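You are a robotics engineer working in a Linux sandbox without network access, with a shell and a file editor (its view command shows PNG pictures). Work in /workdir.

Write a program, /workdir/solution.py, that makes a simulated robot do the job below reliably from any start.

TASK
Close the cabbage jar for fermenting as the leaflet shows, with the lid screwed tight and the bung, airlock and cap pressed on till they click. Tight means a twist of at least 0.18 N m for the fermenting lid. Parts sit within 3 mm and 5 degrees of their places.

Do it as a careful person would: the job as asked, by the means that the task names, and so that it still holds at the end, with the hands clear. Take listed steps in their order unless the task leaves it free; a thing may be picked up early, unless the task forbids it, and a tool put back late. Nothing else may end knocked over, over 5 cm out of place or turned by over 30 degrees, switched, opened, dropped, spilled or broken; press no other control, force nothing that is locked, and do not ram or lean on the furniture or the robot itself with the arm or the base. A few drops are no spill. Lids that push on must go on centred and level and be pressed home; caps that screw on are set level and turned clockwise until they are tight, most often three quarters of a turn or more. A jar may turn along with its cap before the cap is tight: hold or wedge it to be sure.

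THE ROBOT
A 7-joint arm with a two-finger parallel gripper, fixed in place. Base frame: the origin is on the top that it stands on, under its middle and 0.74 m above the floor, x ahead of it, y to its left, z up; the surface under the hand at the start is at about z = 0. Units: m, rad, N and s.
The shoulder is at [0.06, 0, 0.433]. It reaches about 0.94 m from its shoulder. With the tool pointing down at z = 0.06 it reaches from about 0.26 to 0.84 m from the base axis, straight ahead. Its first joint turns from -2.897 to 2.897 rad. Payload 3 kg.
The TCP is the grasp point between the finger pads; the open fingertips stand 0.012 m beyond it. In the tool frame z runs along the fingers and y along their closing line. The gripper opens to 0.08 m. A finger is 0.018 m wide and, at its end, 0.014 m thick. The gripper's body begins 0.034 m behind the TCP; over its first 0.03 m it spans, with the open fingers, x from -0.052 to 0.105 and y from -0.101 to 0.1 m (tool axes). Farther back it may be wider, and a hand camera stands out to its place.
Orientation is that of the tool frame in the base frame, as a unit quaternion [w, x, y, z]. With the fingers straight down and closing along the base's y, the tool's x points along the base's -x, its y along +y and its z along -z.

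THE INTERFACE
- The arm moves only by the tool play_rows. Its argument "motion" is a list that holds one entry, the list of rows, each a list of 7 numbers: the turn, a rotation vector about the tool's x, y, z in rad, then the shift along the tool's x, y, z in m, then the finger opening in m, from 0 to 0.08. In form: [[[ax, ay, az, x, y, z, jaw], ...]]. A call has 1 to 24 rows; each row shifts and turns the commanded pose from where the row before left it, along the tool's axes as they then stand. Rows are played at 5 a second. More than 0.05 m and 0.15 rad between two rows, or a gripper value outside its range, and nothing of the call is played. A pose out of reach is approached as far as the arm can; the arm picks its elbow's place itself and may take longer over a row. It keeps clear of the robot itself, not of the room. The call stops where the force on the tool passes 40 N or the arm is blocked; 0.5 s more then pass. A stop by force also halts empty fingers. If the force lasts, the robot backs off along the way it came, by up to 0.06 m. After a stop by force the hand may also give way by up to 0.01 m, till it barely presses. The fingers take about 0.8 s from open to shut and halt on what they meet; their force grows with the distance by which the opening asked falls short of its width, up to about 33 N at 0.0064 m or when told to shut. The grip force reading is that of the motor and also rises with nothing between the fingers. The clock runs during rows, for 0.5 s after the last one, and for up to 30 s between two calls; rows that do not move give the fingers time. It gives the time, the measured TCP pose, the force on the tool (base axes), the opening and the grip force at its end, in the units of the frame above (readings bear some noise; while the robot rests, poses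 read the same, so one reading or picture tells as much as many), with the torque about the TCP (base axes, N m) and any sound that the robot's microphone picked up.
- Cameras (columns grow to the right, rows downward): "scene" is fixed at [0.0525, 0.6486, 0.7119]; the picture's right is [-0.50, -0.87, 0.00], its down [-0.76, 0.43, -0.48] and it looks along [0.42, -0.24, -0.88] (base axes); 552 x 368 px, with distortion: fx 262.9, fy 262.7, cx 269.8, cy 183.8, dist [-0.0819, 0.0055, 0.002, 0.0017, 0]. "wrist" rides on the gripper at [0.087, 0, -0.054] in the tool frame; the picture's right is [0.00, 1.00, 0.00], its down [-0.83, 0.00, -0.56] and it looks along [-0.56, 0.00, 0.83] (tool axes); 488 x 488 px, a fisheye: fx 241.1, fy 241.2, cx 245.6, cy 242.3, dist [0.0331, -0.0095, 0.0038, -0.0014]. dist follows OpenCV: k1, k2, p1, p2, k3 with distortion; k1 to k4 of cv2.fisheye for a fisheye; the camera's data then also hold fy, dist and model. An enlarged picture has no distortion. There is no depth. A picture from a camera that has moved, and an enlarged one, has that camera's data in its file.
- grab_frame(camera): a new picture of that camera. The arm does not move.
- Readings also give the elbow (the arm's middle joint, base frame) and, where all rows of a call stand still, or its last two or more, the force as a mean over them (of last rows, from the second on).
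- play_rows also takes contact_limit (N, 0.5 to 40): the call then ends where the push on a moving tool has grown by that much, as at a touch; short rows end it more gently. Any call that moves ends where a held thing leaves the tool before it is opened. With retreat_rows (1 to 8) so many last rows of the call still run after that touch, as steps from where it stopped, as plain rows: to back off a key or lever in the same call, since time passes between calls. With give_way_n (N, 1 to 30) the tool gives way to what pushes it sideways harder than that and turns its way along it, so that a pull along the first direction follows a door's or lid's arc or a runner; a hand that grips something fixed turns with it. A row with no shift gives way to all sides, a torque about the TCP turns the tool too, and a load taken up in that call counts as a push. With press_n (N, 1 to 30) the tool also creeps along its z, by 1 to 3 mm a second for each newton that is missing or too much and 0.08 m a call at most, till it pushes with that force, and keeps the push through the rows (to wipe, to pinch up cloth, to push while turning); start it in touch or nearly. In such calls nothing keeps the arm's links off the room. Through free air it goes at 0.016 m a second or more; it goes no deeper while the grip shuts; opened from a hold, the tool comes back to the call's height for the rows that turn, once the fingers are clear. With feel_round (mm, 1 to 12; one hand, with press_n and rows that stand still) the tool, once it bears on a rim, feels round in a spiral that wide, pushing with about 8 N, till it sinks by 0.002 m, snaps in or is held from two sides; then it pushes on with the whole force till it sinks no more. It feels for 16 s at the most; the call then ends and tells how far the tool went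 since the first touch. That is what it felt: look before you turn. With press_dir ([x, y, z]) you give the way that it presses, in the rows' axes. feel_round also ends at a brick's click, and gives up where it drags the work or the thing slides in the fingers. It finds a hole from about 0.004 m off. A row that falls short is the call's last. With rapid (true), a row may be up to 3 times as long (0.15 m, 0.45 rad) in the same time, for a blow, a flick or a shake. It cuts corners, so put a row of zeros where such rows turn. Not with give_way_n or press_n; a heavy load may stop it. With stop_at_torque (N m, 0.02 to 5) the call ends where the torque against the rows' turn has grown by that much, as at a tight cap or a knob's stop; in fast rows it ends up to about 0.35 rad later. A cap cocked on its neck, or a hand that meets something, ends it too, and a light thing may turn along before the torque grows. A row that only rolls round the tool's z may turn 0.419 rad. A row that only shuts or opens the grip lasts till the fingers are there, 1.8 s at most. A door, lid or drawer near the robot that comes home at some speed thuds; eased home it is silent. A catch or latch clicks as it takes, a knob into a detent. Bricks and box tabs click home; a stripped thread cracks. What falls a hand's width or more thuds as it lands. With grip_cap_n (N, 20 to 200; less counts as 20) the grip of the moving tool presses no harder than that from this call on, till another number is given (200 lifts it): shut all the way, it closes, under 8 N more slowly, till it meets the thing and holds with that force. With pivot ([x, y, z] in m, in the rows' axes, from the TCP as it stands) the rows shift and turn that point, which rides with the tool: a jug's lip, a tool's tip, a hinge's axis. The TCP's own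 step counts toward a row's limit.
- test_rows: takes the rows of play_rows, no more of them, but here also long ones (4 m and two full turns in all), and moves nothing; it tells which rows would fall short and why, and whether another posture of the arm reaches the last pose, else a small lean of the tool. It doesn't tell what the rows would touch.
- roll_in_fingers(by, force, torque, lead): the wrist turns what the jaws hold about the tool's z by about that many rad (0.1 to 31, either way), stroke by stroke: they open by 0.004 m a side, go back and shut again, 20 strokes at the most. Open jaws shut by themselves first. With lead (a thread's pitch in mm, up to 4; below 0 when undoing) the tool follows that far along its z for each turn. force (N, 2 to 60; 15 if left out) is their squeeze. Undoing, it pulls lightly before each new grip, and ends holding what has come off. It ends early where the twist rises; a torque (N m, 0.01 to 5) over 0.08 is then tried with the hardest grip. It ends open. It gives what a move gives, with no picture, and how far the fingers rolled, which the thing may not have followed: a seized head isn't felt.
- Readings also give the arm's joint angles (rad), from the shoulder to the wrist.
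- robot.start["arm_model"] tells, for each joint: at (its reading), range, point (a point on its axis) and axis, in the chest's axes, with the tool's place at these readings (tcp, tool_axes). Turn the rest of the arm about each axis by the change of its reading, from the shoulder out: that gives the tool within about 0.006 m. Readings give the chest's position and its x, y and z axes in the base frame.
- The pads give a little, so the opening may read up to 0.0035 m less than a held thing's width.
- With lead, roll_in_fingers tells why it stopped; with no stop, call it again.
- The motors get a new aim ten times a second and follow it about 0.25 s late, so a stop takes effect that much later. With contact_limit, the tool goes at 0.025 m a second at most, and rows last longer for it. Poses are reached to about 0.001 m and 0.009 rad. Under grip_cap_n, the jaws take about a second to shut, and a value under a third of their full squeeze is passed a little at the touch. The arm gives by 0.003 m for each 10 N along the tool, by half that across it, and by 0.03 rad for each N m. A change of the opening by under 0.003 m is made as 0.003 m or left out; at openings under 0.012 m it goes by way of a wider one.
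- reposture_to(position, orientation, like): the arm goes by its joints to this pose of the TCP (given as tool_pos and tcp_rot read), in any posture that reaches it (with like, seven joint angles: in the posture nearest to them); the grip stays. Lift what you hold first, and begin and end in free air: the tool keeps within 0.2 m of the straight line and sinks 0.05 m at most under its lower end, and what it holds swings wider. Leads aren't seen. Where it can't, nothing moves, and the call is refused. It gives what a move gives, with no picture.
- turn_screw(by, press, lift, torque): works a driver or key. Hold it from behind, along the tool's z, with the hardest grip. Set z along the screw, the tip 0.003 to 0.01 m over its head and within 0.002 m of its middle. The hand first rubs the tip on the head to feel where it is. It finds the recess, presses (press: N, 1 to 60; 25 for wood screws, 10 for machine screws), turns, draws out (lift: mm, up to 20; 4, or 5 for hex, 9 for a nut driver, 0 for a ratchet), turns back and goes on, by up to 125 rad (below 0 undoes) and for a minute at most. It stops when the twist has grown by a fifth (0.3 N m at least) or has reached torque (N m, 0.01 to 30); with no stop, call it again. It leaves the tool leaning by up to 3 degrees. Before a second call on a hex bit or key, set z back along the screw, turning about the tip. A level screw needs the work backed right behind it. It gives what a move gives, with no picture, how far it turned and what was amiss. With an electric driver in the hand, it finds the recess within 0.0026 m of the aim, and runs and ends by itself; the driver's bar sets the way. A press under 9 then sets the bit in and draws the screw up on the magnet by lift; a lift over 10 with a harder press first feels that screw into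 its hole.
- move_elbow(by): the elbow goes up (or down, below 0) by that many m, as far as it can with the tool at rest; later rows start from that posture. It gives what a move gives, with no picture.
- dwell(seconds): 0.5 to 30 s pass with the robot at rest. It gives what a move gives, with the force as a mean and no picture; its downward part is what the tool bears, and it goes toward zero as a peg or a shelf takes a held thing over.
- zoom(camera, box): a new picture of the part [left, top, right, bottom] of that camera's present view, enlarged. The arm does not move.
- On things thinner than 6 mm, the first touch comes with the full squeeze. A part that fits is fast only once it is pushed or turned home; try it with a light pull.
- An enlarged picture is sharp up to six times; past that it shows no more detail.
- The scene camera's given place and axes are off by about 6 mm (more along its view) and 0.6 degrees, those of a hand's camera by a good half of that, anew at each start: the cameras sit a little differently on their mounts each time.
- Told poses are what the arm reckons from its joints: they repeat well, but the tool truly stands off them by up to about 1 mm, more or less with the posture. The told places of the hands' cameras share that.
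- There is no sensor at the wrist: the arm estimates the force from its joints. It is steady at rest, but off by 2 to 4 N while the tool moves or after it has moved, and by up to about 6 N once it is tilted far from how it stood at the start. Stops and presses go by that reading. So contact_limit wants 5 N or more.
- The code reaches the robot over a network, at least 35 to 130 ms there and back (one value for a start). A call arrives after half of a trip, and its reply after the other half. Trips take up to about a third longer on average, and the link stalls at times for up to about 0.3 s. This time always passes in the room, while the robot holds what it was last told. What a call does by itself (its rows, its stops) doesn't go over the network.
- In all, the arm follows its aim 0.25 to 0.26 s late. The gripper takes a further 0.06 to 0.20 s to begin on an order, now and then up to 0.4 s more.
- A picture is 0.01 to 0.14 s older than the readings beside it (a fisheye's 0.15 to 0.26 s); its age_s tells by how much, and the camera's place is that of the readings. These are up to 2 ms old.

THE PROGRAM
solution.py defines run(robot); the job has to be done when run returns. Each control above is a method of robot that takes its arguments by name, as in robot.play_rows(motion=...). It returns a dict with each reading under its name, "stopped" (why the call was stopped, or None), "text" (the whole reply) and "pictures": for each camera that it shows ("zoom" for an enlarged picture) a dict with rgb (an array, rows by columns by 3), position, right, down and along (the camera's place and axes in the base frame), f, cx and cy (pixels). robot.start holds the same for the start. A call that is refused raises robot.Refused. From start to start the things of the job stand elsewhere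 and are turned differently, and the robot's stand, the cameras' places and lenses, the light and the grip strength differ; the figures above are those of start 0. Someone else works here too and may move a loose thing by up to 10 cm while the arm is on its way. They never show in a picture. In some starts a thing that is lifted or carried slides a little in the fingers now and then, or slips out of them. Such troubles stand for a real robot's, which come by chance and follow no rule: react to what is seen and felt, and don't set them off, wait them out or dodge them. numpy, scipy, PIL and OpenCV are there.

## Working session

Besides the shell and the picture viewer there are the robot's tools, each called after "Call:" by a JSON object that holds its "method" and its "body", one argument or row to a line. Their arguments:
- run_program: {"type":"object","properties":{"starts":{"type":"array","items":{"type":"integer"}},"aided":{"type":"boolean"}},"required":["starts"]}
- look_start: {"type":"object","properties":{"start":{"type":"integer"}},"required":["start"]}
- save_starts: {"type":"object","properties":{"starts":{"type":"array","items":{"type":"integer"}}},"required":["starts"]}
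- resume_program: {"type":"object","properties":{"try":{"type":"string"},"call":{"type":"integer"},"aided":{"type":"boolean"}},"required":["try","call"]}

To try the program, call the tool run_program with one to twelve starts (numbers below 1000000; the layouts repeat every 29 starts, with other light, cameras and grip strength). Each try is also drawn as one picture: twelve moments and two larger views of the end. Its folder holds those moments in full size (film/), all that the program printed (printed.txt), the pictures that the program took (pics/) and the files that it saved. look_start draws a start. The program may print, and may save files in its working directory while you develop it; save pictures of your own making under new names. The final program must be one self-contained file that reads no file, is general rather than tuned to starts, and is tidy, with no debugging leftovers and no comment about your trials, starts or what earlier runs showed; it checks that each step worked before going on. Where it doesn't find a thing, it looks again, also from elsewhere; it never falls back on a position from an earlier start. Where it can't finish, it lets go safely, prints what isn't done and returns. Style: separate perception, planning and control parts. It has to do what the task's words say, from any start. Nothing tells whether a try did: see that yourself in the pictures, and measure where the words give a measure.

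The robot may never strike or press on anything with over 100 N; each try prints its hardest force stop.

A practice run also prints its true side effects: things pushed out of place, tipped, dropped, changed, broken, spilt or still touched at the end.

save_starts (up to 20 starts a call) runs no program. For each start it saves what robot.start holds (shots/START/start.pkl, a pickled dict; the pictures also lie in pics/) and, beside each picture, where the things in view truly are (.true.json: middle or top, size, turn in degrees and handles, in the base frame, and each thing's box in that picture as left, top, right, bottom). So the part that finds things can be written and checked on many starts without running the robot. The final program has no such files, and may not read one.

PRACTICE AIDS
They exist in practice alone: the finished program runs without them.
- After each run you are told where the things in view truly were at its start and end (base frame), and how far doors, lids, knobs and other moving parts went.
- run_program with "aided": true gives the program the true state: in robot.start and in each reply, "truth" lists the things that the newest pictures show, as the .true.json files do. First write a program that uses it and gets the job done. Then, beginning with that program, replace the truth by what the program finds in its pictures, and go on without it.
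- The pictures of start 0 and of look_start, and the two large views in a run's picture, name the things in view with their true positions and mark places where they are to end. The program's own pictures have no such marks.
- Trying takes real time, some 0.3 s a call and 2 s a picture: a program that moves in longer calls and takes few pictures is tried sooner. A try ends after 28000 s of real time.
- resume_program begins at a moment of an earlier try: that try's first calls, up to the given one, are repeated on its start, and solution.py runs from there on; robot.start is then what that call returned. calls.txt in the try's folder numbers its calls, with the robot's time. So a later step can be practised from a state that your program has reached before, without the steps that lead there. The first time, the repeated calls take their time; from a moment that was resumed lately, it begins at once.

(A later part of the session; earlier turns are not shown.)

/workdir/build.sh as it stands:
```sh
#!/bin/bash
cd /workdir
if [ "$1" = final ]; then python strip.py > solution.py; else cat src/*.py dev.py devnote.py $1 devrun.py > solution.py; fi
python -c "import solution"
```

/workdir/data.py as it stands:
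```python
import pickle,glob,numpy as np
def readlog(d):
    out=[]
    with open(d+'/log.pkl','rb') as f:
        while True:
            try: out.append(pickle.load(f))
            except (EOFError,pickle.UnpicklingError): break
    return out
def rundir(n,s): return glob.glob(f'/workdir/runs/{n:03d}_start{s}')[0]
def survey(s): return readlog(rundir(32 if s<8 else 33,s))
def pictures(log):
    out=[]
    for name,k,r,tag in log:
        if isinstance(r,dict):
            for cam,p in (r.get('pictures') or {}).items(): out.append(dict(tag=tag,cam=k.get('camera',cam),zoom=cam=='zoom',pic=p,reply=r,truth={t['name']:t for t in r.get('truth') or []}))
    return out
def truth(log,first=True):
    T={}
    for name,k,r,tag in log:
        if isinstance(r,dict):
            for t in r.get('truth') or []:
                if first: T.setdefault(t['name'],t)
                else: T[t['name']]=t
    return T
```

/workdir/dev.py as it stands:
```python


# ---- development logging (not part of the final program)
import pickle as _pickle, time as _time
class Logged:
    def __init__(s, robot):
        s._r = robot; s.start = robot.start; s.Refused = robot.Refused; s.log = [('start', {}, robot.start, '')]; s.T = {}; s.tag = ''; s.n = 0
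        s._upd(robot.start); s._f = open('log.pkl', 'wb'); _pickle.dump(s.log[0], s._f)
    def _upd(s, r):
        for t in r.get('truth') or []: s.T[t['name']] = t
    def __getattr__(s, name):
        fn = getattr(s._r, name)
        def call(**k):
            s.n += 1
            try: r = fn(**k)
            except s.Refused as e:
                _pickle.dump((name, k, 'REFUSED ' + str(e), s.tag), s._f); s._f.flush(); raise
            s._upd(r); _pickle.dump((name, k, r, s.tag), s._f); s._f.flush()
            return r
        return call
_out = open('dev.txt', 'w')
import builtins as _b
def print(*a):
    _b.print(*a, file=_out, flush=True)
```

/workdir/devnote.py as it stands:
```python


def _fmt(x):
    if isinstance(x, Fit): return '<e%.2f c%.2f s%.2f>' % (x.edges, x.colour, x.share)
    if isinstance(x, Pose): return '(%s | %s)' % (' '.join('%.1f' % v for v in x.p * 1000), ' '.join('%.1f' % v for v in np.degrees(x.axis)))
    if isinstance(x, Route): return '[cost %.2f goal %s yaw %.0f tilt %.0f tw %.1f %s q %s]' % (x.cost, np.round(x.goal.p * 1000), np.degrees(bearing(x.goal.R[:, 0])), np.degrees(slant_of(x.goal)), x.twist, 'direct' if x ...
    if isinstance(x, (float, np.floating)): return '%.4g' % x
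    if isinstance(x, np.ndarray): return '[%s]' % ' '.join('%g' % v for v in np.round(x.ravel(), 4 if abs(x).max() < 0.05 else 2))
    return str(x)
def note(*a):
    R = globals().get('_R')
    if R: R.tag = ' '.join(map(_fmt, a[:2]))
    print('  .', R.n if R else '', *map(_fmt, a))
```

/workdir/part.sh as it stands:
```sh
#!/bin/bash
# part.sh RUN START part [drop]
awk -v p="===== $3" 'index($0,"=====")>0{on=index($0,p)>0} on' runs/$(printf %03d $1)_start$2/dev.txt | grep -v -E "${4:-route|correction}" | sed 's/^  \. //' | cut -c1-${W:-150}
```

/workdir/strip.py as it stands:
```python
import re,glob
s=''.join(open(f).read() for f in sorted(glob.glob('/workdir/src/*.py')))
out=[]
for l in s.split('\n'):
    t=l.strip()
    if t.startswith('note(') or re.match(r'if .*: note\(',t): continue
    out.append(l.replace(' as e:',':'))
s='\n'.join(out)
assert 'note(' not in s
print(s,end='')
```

```bash
cd /workdir; ls -d runs/12[4-9]*; python t95.py 126 126 2>&1 | cut -c1-200 | head; W=170 ./part.sh 126 313 weight zzz | head -40; W=170 ./part.sh 126 312 disc zzz | head -40; cat t88.py | head -30
```

```text
runs/124_start300
runs/124_start301
runs/124_start302
runs/124_start303
runs/124_start304
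runs/125_start305
runs/125_start306
runs/125_start307
runs/125_start308
runs/125_start309
runs/126_start305
runs/126_start310
runs/126_start311
runs/126_start312
runs/126_start313
126 305    feel o23.1 f2 HARD 22.7 g26 p10:-5.9 p4:-5.9 t24.5/0 t24.8/0 t23.8/5!
126 310    feel o23.9 f1 HARD 23.7 g36 p10:-5.7 p4:-5.7 t24.6/0 t24.6/0 t24.6/0 t24.6/0!
126 311    feel o24.2 f9 HARD 23.6 g30 p10:-0.1 p15:-2.4 p20:-2.9 p20:-2.9 p4:-2.6 t23.6/30 feel o23.6 f2 HARD 23.6 g30 p10:-6.4 p4:-6.4 t24.5/0 t24.5/1 t24.5/0 t24.5/0!
126 312    feel o23.8 f5 HARD 22.6 g29 p10:-6.7 p15:-8.3 p4:-8.2 t24.7/0 t24.5/0 t24.9/1!
126 313    feel o23.2 f-1 HARD 22.4 g28 p10:-5.5 p15:-5.5 p20:-5.5 p20:-5.5 p4:-5.4 t24.7/0 t24.7/1 t24.7/0!
66 ===== weight
66 route [cost 1.42 goal [497.  60.  43.] yaw -135 tilt 6 tw 0.0 direct q [ 0.2 -0.1 -0.1  2.5 -0.1  0.9 -0.6]] (-1, -1)
75 close look weight <e0.95 c0.68 s1.00> 0.0<e0.95 c0.68 s1.00>
75 correction 0.001865 0 0.05
79 gripped weight 0.027 29 [0.0004 0.0001 0.0002]
80 route [cost 0.98 goal [ 260. -205.  143.] yaw 150 tilt 6 tw 0.0 direct q [-1.3 -0.7  0.5  2.8  0.3  1.1 -0.5]] (-2, -4)
88 in hand weight <e0.92 c0.61 s0.79> shift [0.02 0 0.3] turn [0.29 -0.03 0.03] 0.92/-0.0 0.93/-0.0
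92 at mouth [-0.49 -0.29 50.75] 0.004315
95 lowered [-0.29 0.11 0.15] [-0.7, -0.9, -2.5] False
102 route [cost 1.00 goal [ 274. -220.  343.] yaw -135 tilt 0 tw 0.0 direct q [-1.3 -0.8  0.6  2.9  0.5  1.  -1.9]] (-1, -1)
107 route [cost 1.00 goal [ 274. -220.  343.] yaw 45 tilt 0 tw 0.0 direct q [-1.3 -0.8  0.6  2.9  0.5  1.   1.2]] (-1, -1)
110 neck <e0.50 c0.00 s1.00> (0.0 -0.3 -0.9 | 0.0 0.0 57.3)
110 on jar weight <e0.68 c0.70 s1.00> (-1.0 -1.9 -1.2 | -0.5 0.6 57.3)
weight: the weight does not sit right on the jar
111 route [cost 1.00 goal [ 274. -220.  343.] yaw -135 tilt 0 tw 0.0 direct q [-1.3 -0.8  0.6  2.9  0.5  1.  -1.9]] (-1, -1)
114 route [cost 1.00 goal [ 274. -220.  343.] yaw 45 tilt 0 tw 0.0 direct q [-1.3 -0.8  0.6  2.9  0.5  1.   1.2]] (-1, -1)
117 neck <e0.54 c0.00 s1.00> (0.1 -0.1 -0.8 | 0.0 0.0 57.3)
117 on jar weight <e0.87 c0.70 s1.00> (-1.1 -1.4 -1.1 | 0.1 0.0 57.3)
117 route [cost 1.37 goal [ 259. -207.  142.] yaw 150 tilt 6 tw 0.0 direct q [-1.3 -0.6  0.6  2.8  0.3  1.  -0.5]] (-1, -1)
127 gripped weight 0.0266 28.3 [-0 0.0006 0.0001]
132 route [cost 1.00 goal [ 274. -220.  343.] yaw -135 tilt 0 tw 0.0 direct q [-1.3 -0.8  0.6  2.9  0.5  1.  -1.9]] (-1, -1)
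137 route [cost 1.00 goal [ 274. -220.  343.] yaw 45 tilt 0 tw 0.0 direct q [-1.3 -0.8  0.6  2.9  0.5  1.   1.2]] (-1, -1)
140 neck <e0.49 c0.00 s1.00> (0.2 -0.0 -0.7 | 0.0 0.0 57.3)
140 on jar weight <e0.90 c0.69 s1.00> (0.1 -0.8 -1.1 | 0.1 0.1 57.3)
import sys,glob,re,numpy as np
lo=int(sys.argv[1])
rows=[]
for d in sorted(glob.glob('runs/*_start*')):
    n=int(d.split('/')[1][:3])
    if n<lo: continue
    try: L=open(d+'/dev.txt').read().split('\n')
    except: continue
    part=None; rec={}
    for l in L:
        m=re.search(r'===== (.*)',l)
        if m: part=m.group(1).strip()
        m=re.search(r'route \[cost \S+ goal \[\s*(\S+)\s+(\S+)\s+(\S+)\] yaw (\S+) tilt (\S+)',l)
        if m: last=[float(x) for x in m.groups()]
        m=re.search(r'pressed (\d+) \[(.*?)\] \[(.*?)\] (\w+)',l)
        if m and part in('airlock','bung','cap'):
            rec[part+'_p']=(last,int(m.group(1)),np.array(m.group(2).split(),float),np.array(m.group(3).split(','),float))
        m=re.search(r'on jar (\w+) <.*?> \((.*?) \| (.*?)\)',l)
        if m and m.group(1)==part: rec[part]=(np.array(m.group(2).split(),float),np.array(m.group(3).split(),float))
    if 'airlock_p' in rec and 'airlock' in rec and 'bung' in rec:
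        last,F,dp,f=rec['airlock_p']
        u=np.array(last[:2])-(60,0); r=np.hypot(*u); u/=r; v=np.array([-u[1],u[0]])
        rows.append((r,'%s r%3.0f yaw%5.0f tilt%4.0f F%2d drift %5.1f %5.1f f %5.1f %5.1f | bung %5.1f %5.1f | air %5.1f %5.1f | cap %s'%(d[5:].ljust(14),r,last[3],last[4],F,dp[:2]@u,dp[:2]@v,f[:2]@u,f[:2]@v,rec['bung'][1][:2]@u,rec['bung'][1][:2]@v,rec['airlock'][1][:2]@u,rec['airlock'][1][:2]@v, '%5.1f %5.1f'%(rec['cap'][1][:2]@u,rec['cap'][1][:2]@v) if 'cap' in rec else '')))
for r,s in sorted(rows): print(s)
```

```bash
cd /workdir && ./build.sh final && cmp solution.py tmp/final_125.py && echo same
```

```text
same
```

Call:
{"method": "run_program", "body": {
  "starts": [314,315,316,317,318]
}}

```text
start 314: the program ran to its end; ended at 754 s after 441 calls; force stops 0; side effects: none; picture: runs/127_start314/film.png
truly, at the start (base frame, m): follower disc middle [0.407, 0.272, 0.025], turned -162.0 degrees; stoneware weight middle [0.469, 0.353, 0.02], turned 56.0 degrees; rim seal middle [0.677, 0.405, 0.006], turned 173.0 degrees; airlock bell middle [0.312, -0.145, 0.016], turned -132.0 degrees; fermenting lid middle [0.57, 0.196, 0.021], turned -12.0 degrees; rubber bung middle [0.106, -0.226, 0.011], turned 146.0 degrees; airlock middle [0.288, -0.229, 0.017], turned -49.0 degrees; airlock cap middle [0.272, -0.057, 0.008], turned 171.0 degrees; cabbage jar middle [0.435, 0.074, 0.079], turned -135.0 degrees
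truly, at the end (base frame, m): stoneware weight middle [0.435, 0.074, 0.119], turned -156.0 degrees; airlock bell middle [0.435, 0.074, 0.217], turned -101.0 degrees; fermenting lid middle [0.435, 0.074, 0.151], turned 169.0 degrees; rubber bung middle [0.435, 0.074, 0.173], turned 175.0 degrees; airlock middle [0.435, 0.074, 0.206], turned 13.0 degrees; airlock cap middle [0.435, 0.074, 0.243], turned 141.0 degrees; cabbage jar middle [0.435, 0.074, 0.079], turned -140.0 degrees; leaflet middle [0.651, -0.085, 0.133], turned -128.0 degrees
rim seal: it slipped out of the fingers
airlock: it slipped out of the fingers
The jar is closed.

start 315: the program ran to its end; ended at 852 s after 503 calls; force stops 0; side effects: none; picture: runs/127_start315/film.png
truly, at the start (base frame, m): follower disc middle [0.112, 0.573, 0.025], turned 70.0 degrees; stoneware weight middle [0.263, 0.657, 0.02], turned 9.0 degrees; rim seal middle [0.096, 0.741, 0.006], turned 166.0 degrees; airlock bell middle [0.092, 0.43, 0.016], turned 32.0 degrees; fermenting lid middle [0.365, 0.645, 0.021], turned 0.0 degrees; rubber bung middle [0.155, 0.382, 0.011], turned -116.0 degrees; airlock middle [0.36, 0.017, 0.017], turned 25.0 degrees; airlock cap middle [0.393, 0.323, 0.008], turned -85.0 degrees; drying block middle [0.24, 0.13, 0.011], turned -90.0 degrees; cabbage jar middle [0.255, 0.46, 0.079], turned -90.0 degrees; leaflet middle [0.546, 0.47, 0.133], turned -88.0 degrees
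truly, at the end (base frame, m): airlock bell middle [0.256, 0.46, 0.217], turned 92.0 degrees; fermenting lid middle [0.255, 0.46, 0.151], turned 108.0 degrees; rubber bung middle [0.255, 0.46, 0.173], turned -166.0 degrees; airlock middle [0.255, 0.46, 0.206], turned 40.0 degrees; airlock cap middle [0.255, 0.46, 0.243], turned 5.0 degrees; cabbage jar middle [0.255, 0.46, 0.079], turned -95.0 degrees; leaflet middle [0.546, 0.47, 0.133], turned -88.0 degrees
rim seal: it slipped out of the fingers
lid: it slipped out of the fingers
The jar is closed.

start 316: the program ran to its end; ended at 1927 s after 1506 calls; force stops 0; side effects: none; picture: runs/127_start316/film.png
truly, at the start (base frame, m): follower disc middle [0.302, 0.171, 0.025], turned 171.0 degrees; stoneware weight middle [0.438, 0.129, 0.02], turned 131.0 degrees; rim seal middle [0.641, 0.379, 0.006], turned 123.0 degrees; airlock bell middle [0.258, 0.109, 0.016], turned -134.0 degrees; fermenting lid middle [0.578, 0.185, 0.021], turned -133.0 degrees; rubber bung middle [0.325, -0.081, 0.011], turned -137.0 degrees; airlock middle [0.05, -0.228, 0.017], turned -131.0 degrees; airlock cap middle [0.09, -0.327, 0.008], turned 91.0 degrees; cabbage jar middle [0.364, 0.004, 0.079], turned -135.0 degrees
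truly, at the end (base frame, m): follower disc middle [0.367, 0.004, 0.119], turned 106.0 degrees; stoneware weight middle [0.367, 0.003, 0.119], turned 100.0 degrees; airlock bell middle [0.258, 0.109, 0.016], turned -134.0 degrees; fermenting lid middle [0.364, 0.004, 0.151], turned 76.0 degrees; rubber bung middle [0.364, 0.004, 0.173], turned -11.0 degrees; airlock middle [0.345, 0.228, 0.017], turned 52.0 degrees; airlock cap middle [0.09, -0.327, 0.008], turned 91.0 degrees; cabbage jar middle [0.364, 0.004, 0.079], turned -139.0 degrees; leaflet middle [0.553, -0.192, 0.133], turned -131.0 degrees
weight: the weight does not sit right on the jar
rim seal: it slipped out of the fingers
airlock: the airlock does not go on
airlock: the airlock does not go on
airlock: the airlock does not go on
airlock: it slipped out of the fingers
airlock: the airlock does not go on
airlock: the airlock does not go on
airlock: the airlock does not go on
airlock: the airlock does not go on
airlock: the airlock does not go on
airlock: it slipped out of the fingers
Stopped: the airlock could not be put on. Not done: airlock, bell, cap.

start 317: the program ran to its end; ended at 663 s after 386 calls; force stops 0; side effects: none; picture: runs/127_start317/film.png
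truly, at the start (base frame, m): follower disc middle [0.426, 0.306, 0.025], turned 30.0 degrees; stoneware weight middle [0.305, 0.25, 0.02], turned -153.0 degrees; rim seal middle [0.605, 0.475, 0.006], turned -135.0 degrees; airlock bell middle [0.259, -0.032, 0.016], turned -134.0 degrees; fermenting lid middle [0.558, 0.268, 0.021], turned 142.0 degrees; rubber bung middle [0.226, -0.204, 0.011], turned 72.0 degrees; airlock middle [0.317, -0.176, 0.017], turned -81.0 degrees; airlock cap middle [0.207, 0.152, 0.008], turned -87.0 degrees; cabbage jar middle [0.364, 0.074, 0.079], turned -135.0 degrees
truly, at the end (base frame, m): follower disc middle [0.364, 0.073, 0.119], turned -5.0 degrees; stoneware weight middle [0.365, 0.073, 0.119], turned 57.0 degrees; airlock bell middle [0.365, 0.074, 0.217], turned -149.0 degrees; fermenting lid middle [0.364, 0.074, 0.151], turned 98.0 degrees; rubber bung middle [0.364, 0.074, 0.173], turned 8.0 degrees; airlock middle [0.364, 0.074, 0.206], turned 15.0 degrees; airlock cap middle [0.364, 0.074, 0.243], turned -87.0 degrees; cabbage jar middle [0.364, 0.074, 0.079], turned -140.0 degrees; leaflet middle [0.612, -0.08, 0.133], turned -131.0 degrees
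weight: it slipped out of the fingers
The jar is closed.

start 318: the program ran to its end; ended at 1253 s after 722 calls; force stops 3, the hardest at 60 N; side effects: none; picture: runs/127_start318/film.png
truly, at the start (base frame, m): follower disc middle [0.551, 0.328, 0.025], turned -135.0 degrees; stoneware weight middle [0.439, 0.488, 0.02], turned -62.0 degrees; rim seal middle [0.589, 0.581, 0.006], turned 124.0 degrees; airlock bell middle [0.32, 0.083, 0.016], turned -43.0 degrees; fermenting lid middle [0.303, 0.342, 0.021], turned 14.0 degrees; rubber bung middle [0.361, 0.111, 0.011], turned -136.0 degrees; airlock middle [0.338, 0.18, 0.017], turned 120.0 degrees; airlock cap middle [0.325, -0.096, 0.008], turned -85.0 degrees
truly, at the end (base frame, m): follower disc middle [0.435, 0.215, 0.119], turned 145.0 degrees; stoneware weight middle [0.435, 0.215, 0.119], turned -87.0 degrees; airlock bell middle [0.314, 0.084, 0.016], turned -43.0 degrees; fermenting lid middle [0.435, 0.216, 0.151], turned 32.0 degrees; rubber bung middle [0.435, 0.216, 0.173], turned -54.0 degrees; airlock middle [0.359, 0.152, 0.017], turned -132.0 degrees; airlock cap middle [0.325, -0.096, 0.008], turned -85.0 degrees; kraut spoon middle [0.417, -0.332, 0.008], turned -123.0 degrees; leaflet middle [0.667, 0.167, 0.133], turned -132.0 degrees
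rim seal: it slipped out of the fingers
rim seal: it slipped out of the fingers
rim seal: it slipped out of the fingers
airlock: it slipped out of the fingers
airlock: it slipped out of the fingers
airlock: the fingers shut to 28 mm, which is not the airlock
airlock: the fingers shut to 28 mm, which is not the airlock
airlock: it slipped out of the fingers
airlock: it slipped out of the fingers
airlock: the fingers shut to 28 mm, which is not the airlock
airlock: the hand touched something on its way to the airlock
airlock: the hand touched something on its way to the airlock
airlock: it slipped out of the fingers
Stopped: the airlock could not be put on. Not done: airlock, bell, cap.
```

```bash
cd /workdir; ls runs/127_start316/pics/*.png | sed 's/.*\///; s/.png//' | tr '\n' ' ' | cut -c1-2500; echo; ls runs/127_start318/pics/*.png | sed 's/.*\///; s/.png//' | tr '\n' ' '; head -3 runs/127_start316/calls.txt
```

```text
000_scene 000_wrist 003_wrist 007_wrist 012_wrist 015_wrist 019_wrist 023_zoom 027_zoom 030_zoom 035_wrist 040_zoom 054_zoom 076_zoom 080_zoom 085_wrist 090_zoom 1003_zoom 1024_wrist 1028_wrist 1032_zoom 103_zoom 1044_zoom 1054_zoom 1065_zoom 1075_zoom 1085_zoom 1095_zoom 1105_zoom 1115_zoom 1125_zoom 1136_zoom 1156_wrist 1160_wrist 1164_zoom 1177_zoom 1187_zoom 1198_zoom 1208_zoom 1218_zoom 1228_zoom 122_zoom 1238_zoom 1248_zoom 1258_zoom 125_zoom 1268_zoom 1290_wrist 1294_wrist 1298_zoom 130_zoom 1311_zoom 1321_zoom 1331_zoom 133_zoom 1342_zoom 1352_zoom 1362_zoom 1372_zoom 1382_zoom 1392_zoom 139_wrist 1402_zoom 1424_wrist 1428_wrist 1432_zoom 143_wrist 1444_zoom 1454_zoom 1464_zoom 1474_zoom 1484_zoom 148_zoom 1494_zoom 1505_zoom 1515_zoom 1525_zoom 1535_zoom 1555_wrist 1559_wrist 1563_zoom 160_wrist 165_wrist 169_zoom 175_wrist 179_zoom 193_zoom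 204_zoom 215_zoom 225_zoom 236_zoom 247_zoom 257_zoom 269_zoom 272_zoom 277_wrist 281_zoom 287_wrist 291_zoom 304_zoom 318_zoom 341_zoom 344_zoom 348_wrist 352_zoom 365_zoom 380_zoom 390_zoom 393_zoom 399_wrist 403_zoom 425_wrist 429_zoom 442_zoom 452_zoom 462_zoom 473_zoom 483_zoom 493_zoom 504_zoom 514_zoom 524_zoom 534_zoom 555_wrist 559_wrist 564_zoom 577_zoom 587_zoom 598_zoom 608_zoom 618_zoom 628_zoom 638_zoom 649_zoom 659_zoom 669_zoom 691_wrist 695_wrist 699_zoom 712_zoom 723_zoom 733_zoom 743_zoom 753_zoom 763_zoom 774_zoom 784_zoom 794_zoom 804_zoom 826_wrist 830_wrist 834_zoom 839_wrist 843_zoom 854_wrist 859_wrist 863_zoom 868_wrist 872_zoom 892_wrist 896_wrist 900_zoom 912_zoom 922_zoom 932_zoom 942_zoom 953_zoom 963_zoom 973_zoom 983_zoom 993_zoom 

000_scene 000_wrist 003_wrist 007_wrist 012_wrist 015_wrist 019_wrist 023_zoom 027_zoom 030_zoom 035_wrist 040_zoom 054_zoom 072_zoom 076_zoom 082_wrist 087_zoom 092_wrist 097_wrist 101_zoom 115_zoom 131_zoom 134_zoom 140_wrist 144_zoom 157_wrist 161_wrist 166_zoom 179_wrist 184_wrist 188_zoom 200_wrist 204_wrist 209_zoom 222_zoom 233_zoom 237_zoom 242_wrist 246_zoom 259_zoom 269_zoom 289_zoom 311_zoom 314_zoom 318_wrist 323_zoom 335_zoom 350_zoom 360_zoom 363_zoom 370_wrist 374_zoom 380_wrist 384_zoom 396_wrist 400_wrist 404_zoom 410_wrist 414_zoom 425_wrist 429_wrist 434_zoom 439_wrist 443_zoom 464_wrist 469_wrist 473_zoom 479_wrist 483_zoom 495_wrist 499_zoom 505_wrist 509_zoom 530_wrist 535_wrist 539_zoom 545_wrist 549_zoom 570_wrist 575_wrist 579_zoom 584_wrist 588_zoom 610_wrist 615_wrist 619_zoom 624_wrist 628_zoom 641_wrist 645_zoom 650_wrist 654_zoom 665_wrist 669_wrist 674_zoom 679_wrist 683_zoom 694_wrist 699_wrist 704_zoom 709_wrist 713_zoom 725_wrist 729_zoom 735_wrist 739_zoom 749_wrist 753_zoom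 765_wrist 769_zoom 1 2.1 s reposture_to
2 3.2 s dwell
3 3.3 s grab_frame
```

View /workdir/runs/127_start316/film.png

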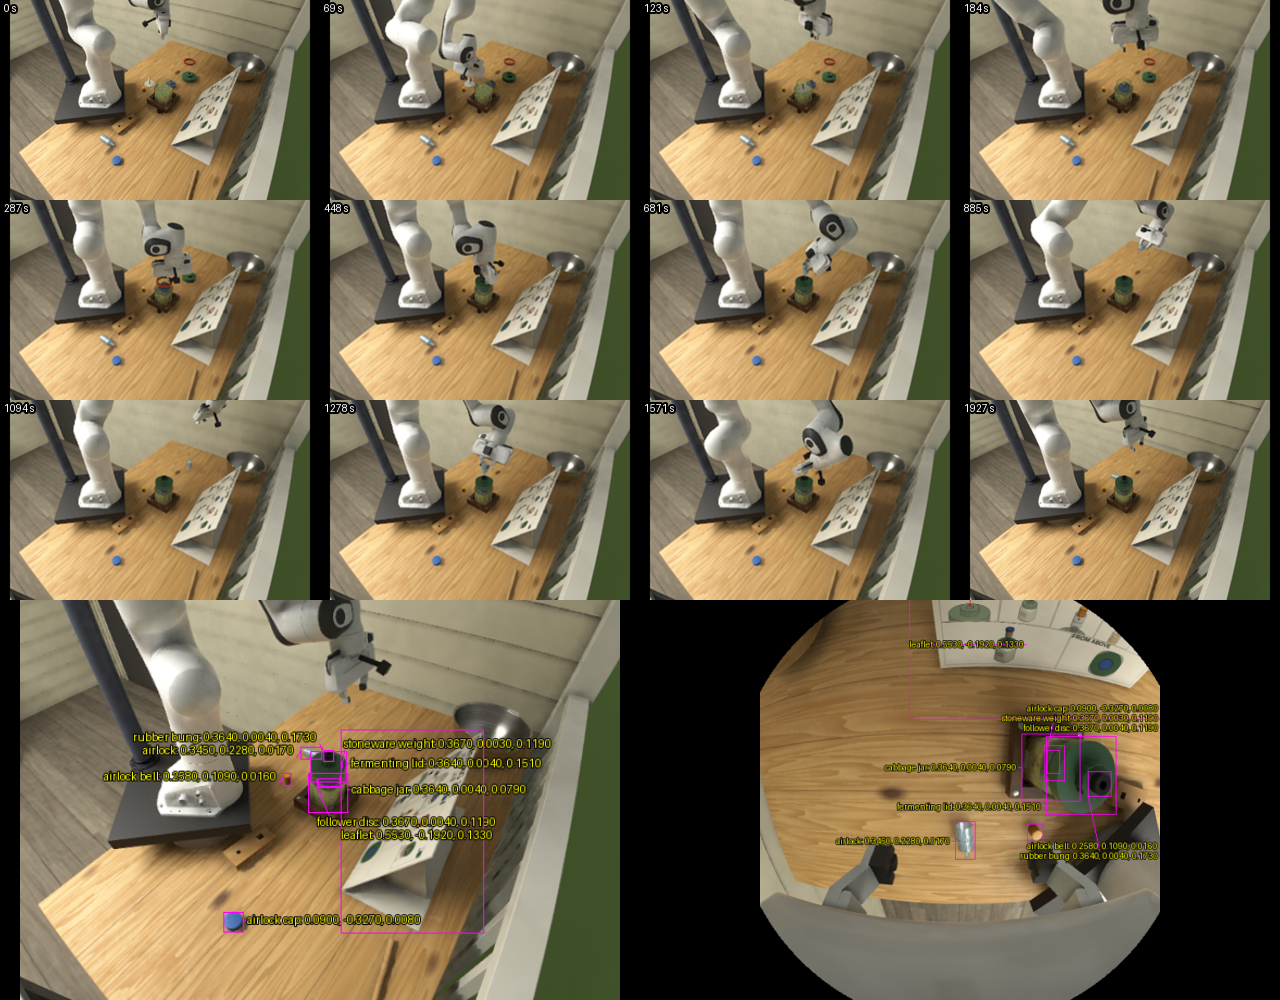

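View /workdir/runs/127_start318/film.png

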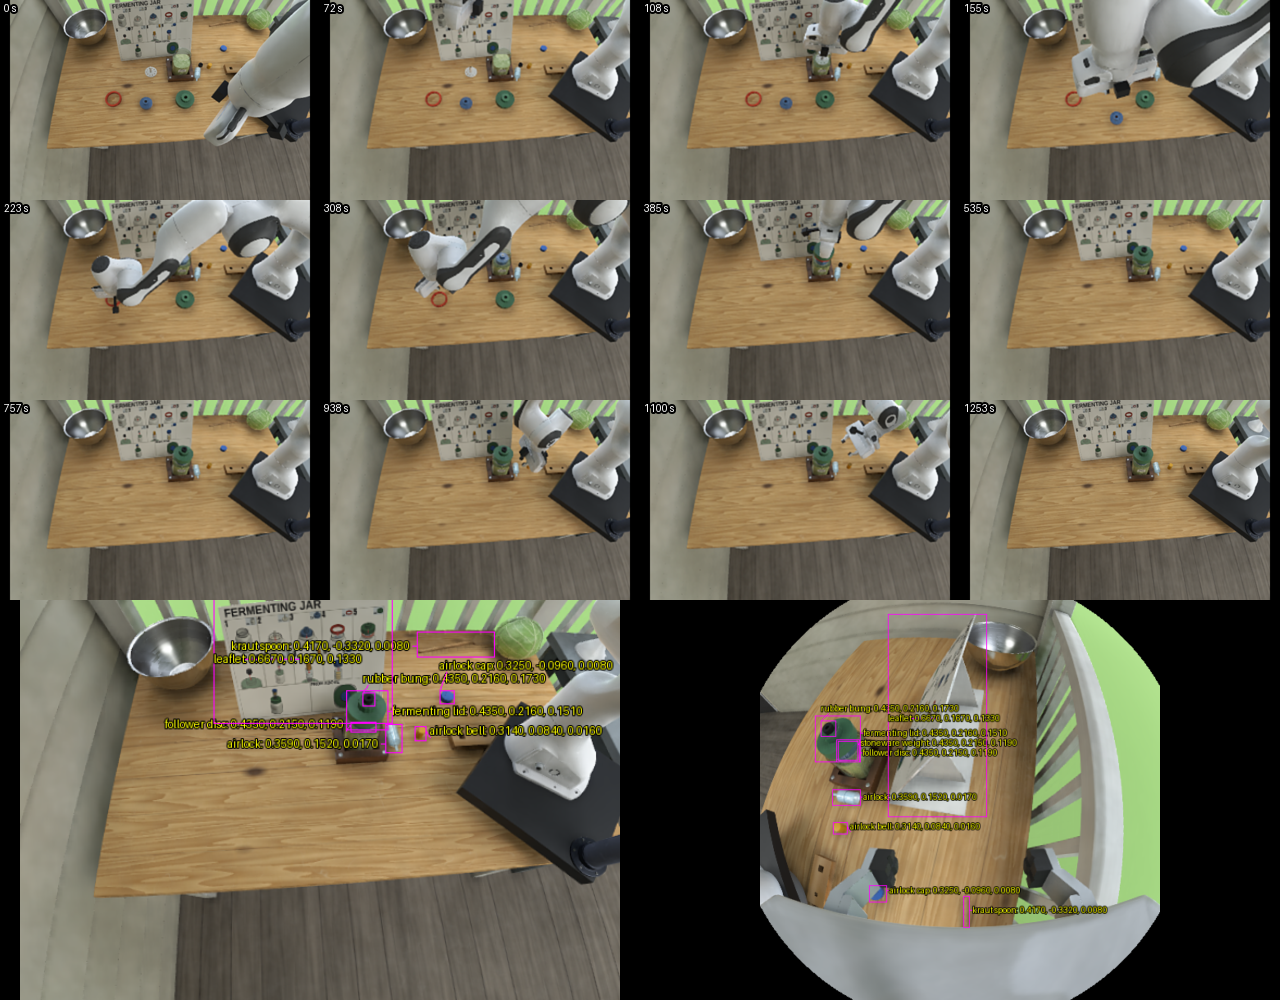

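```bash
cd /workdir && python - <<'EOF'
from PIL import Image, ImageDraw
import glob
def sheet(d,ns,out,w=4,s=330):
    W=Image.new('RGB',(w*s,s*((len(ns)+w-1)//w)))
    for i,n in enumerate(ns):
        im=Image.open(glob.glob(f'runs/{d}/pics/{n:03d}_*.png')[0]).resize((s,s)); ImageDraw.Draw(im).text((4,4),str(n),fill='white'); W.paste(im,((i%w)*s,(i//w)*s))
    W.save(out)
sheet('127_start316',[380,390,393,403,429,442,452,462,534,577,712,912],'tmp/a.png')
sheet('127_start318',[370,374,384,404,414,434,443,473,483,499,509,549,588,628,654,683],'tmp/b.png')
EOF
grep -n "zoom\|grab" runs/127_start316/calls.txt | sed -n 44,62p | tr '\n' ' '
```

```text
302:302 473.1 s zoom 305:305 479.5 s zoom 309:309 489.4 s grab_frame 313:313 494.9 s zoom 325:325 509.9 s zoom 339:339 526.5 s zoom 349:349 539.1 s zoom 352:352 545.4 s zoom 357:357 554.2 s grab_frame 361:361 560.3 s zoom 382:382 601.3 s grab_frame 386:386 607.4 s zoom 398:398 625.7 s zoom 408:408 635.3 s zoom 418:418 645.1 s zoom 428:428 654.7 s zoom 438:438 664.8 s zoom 448:448 674.8 s zoom 458:458 684.4 s zoom 
```

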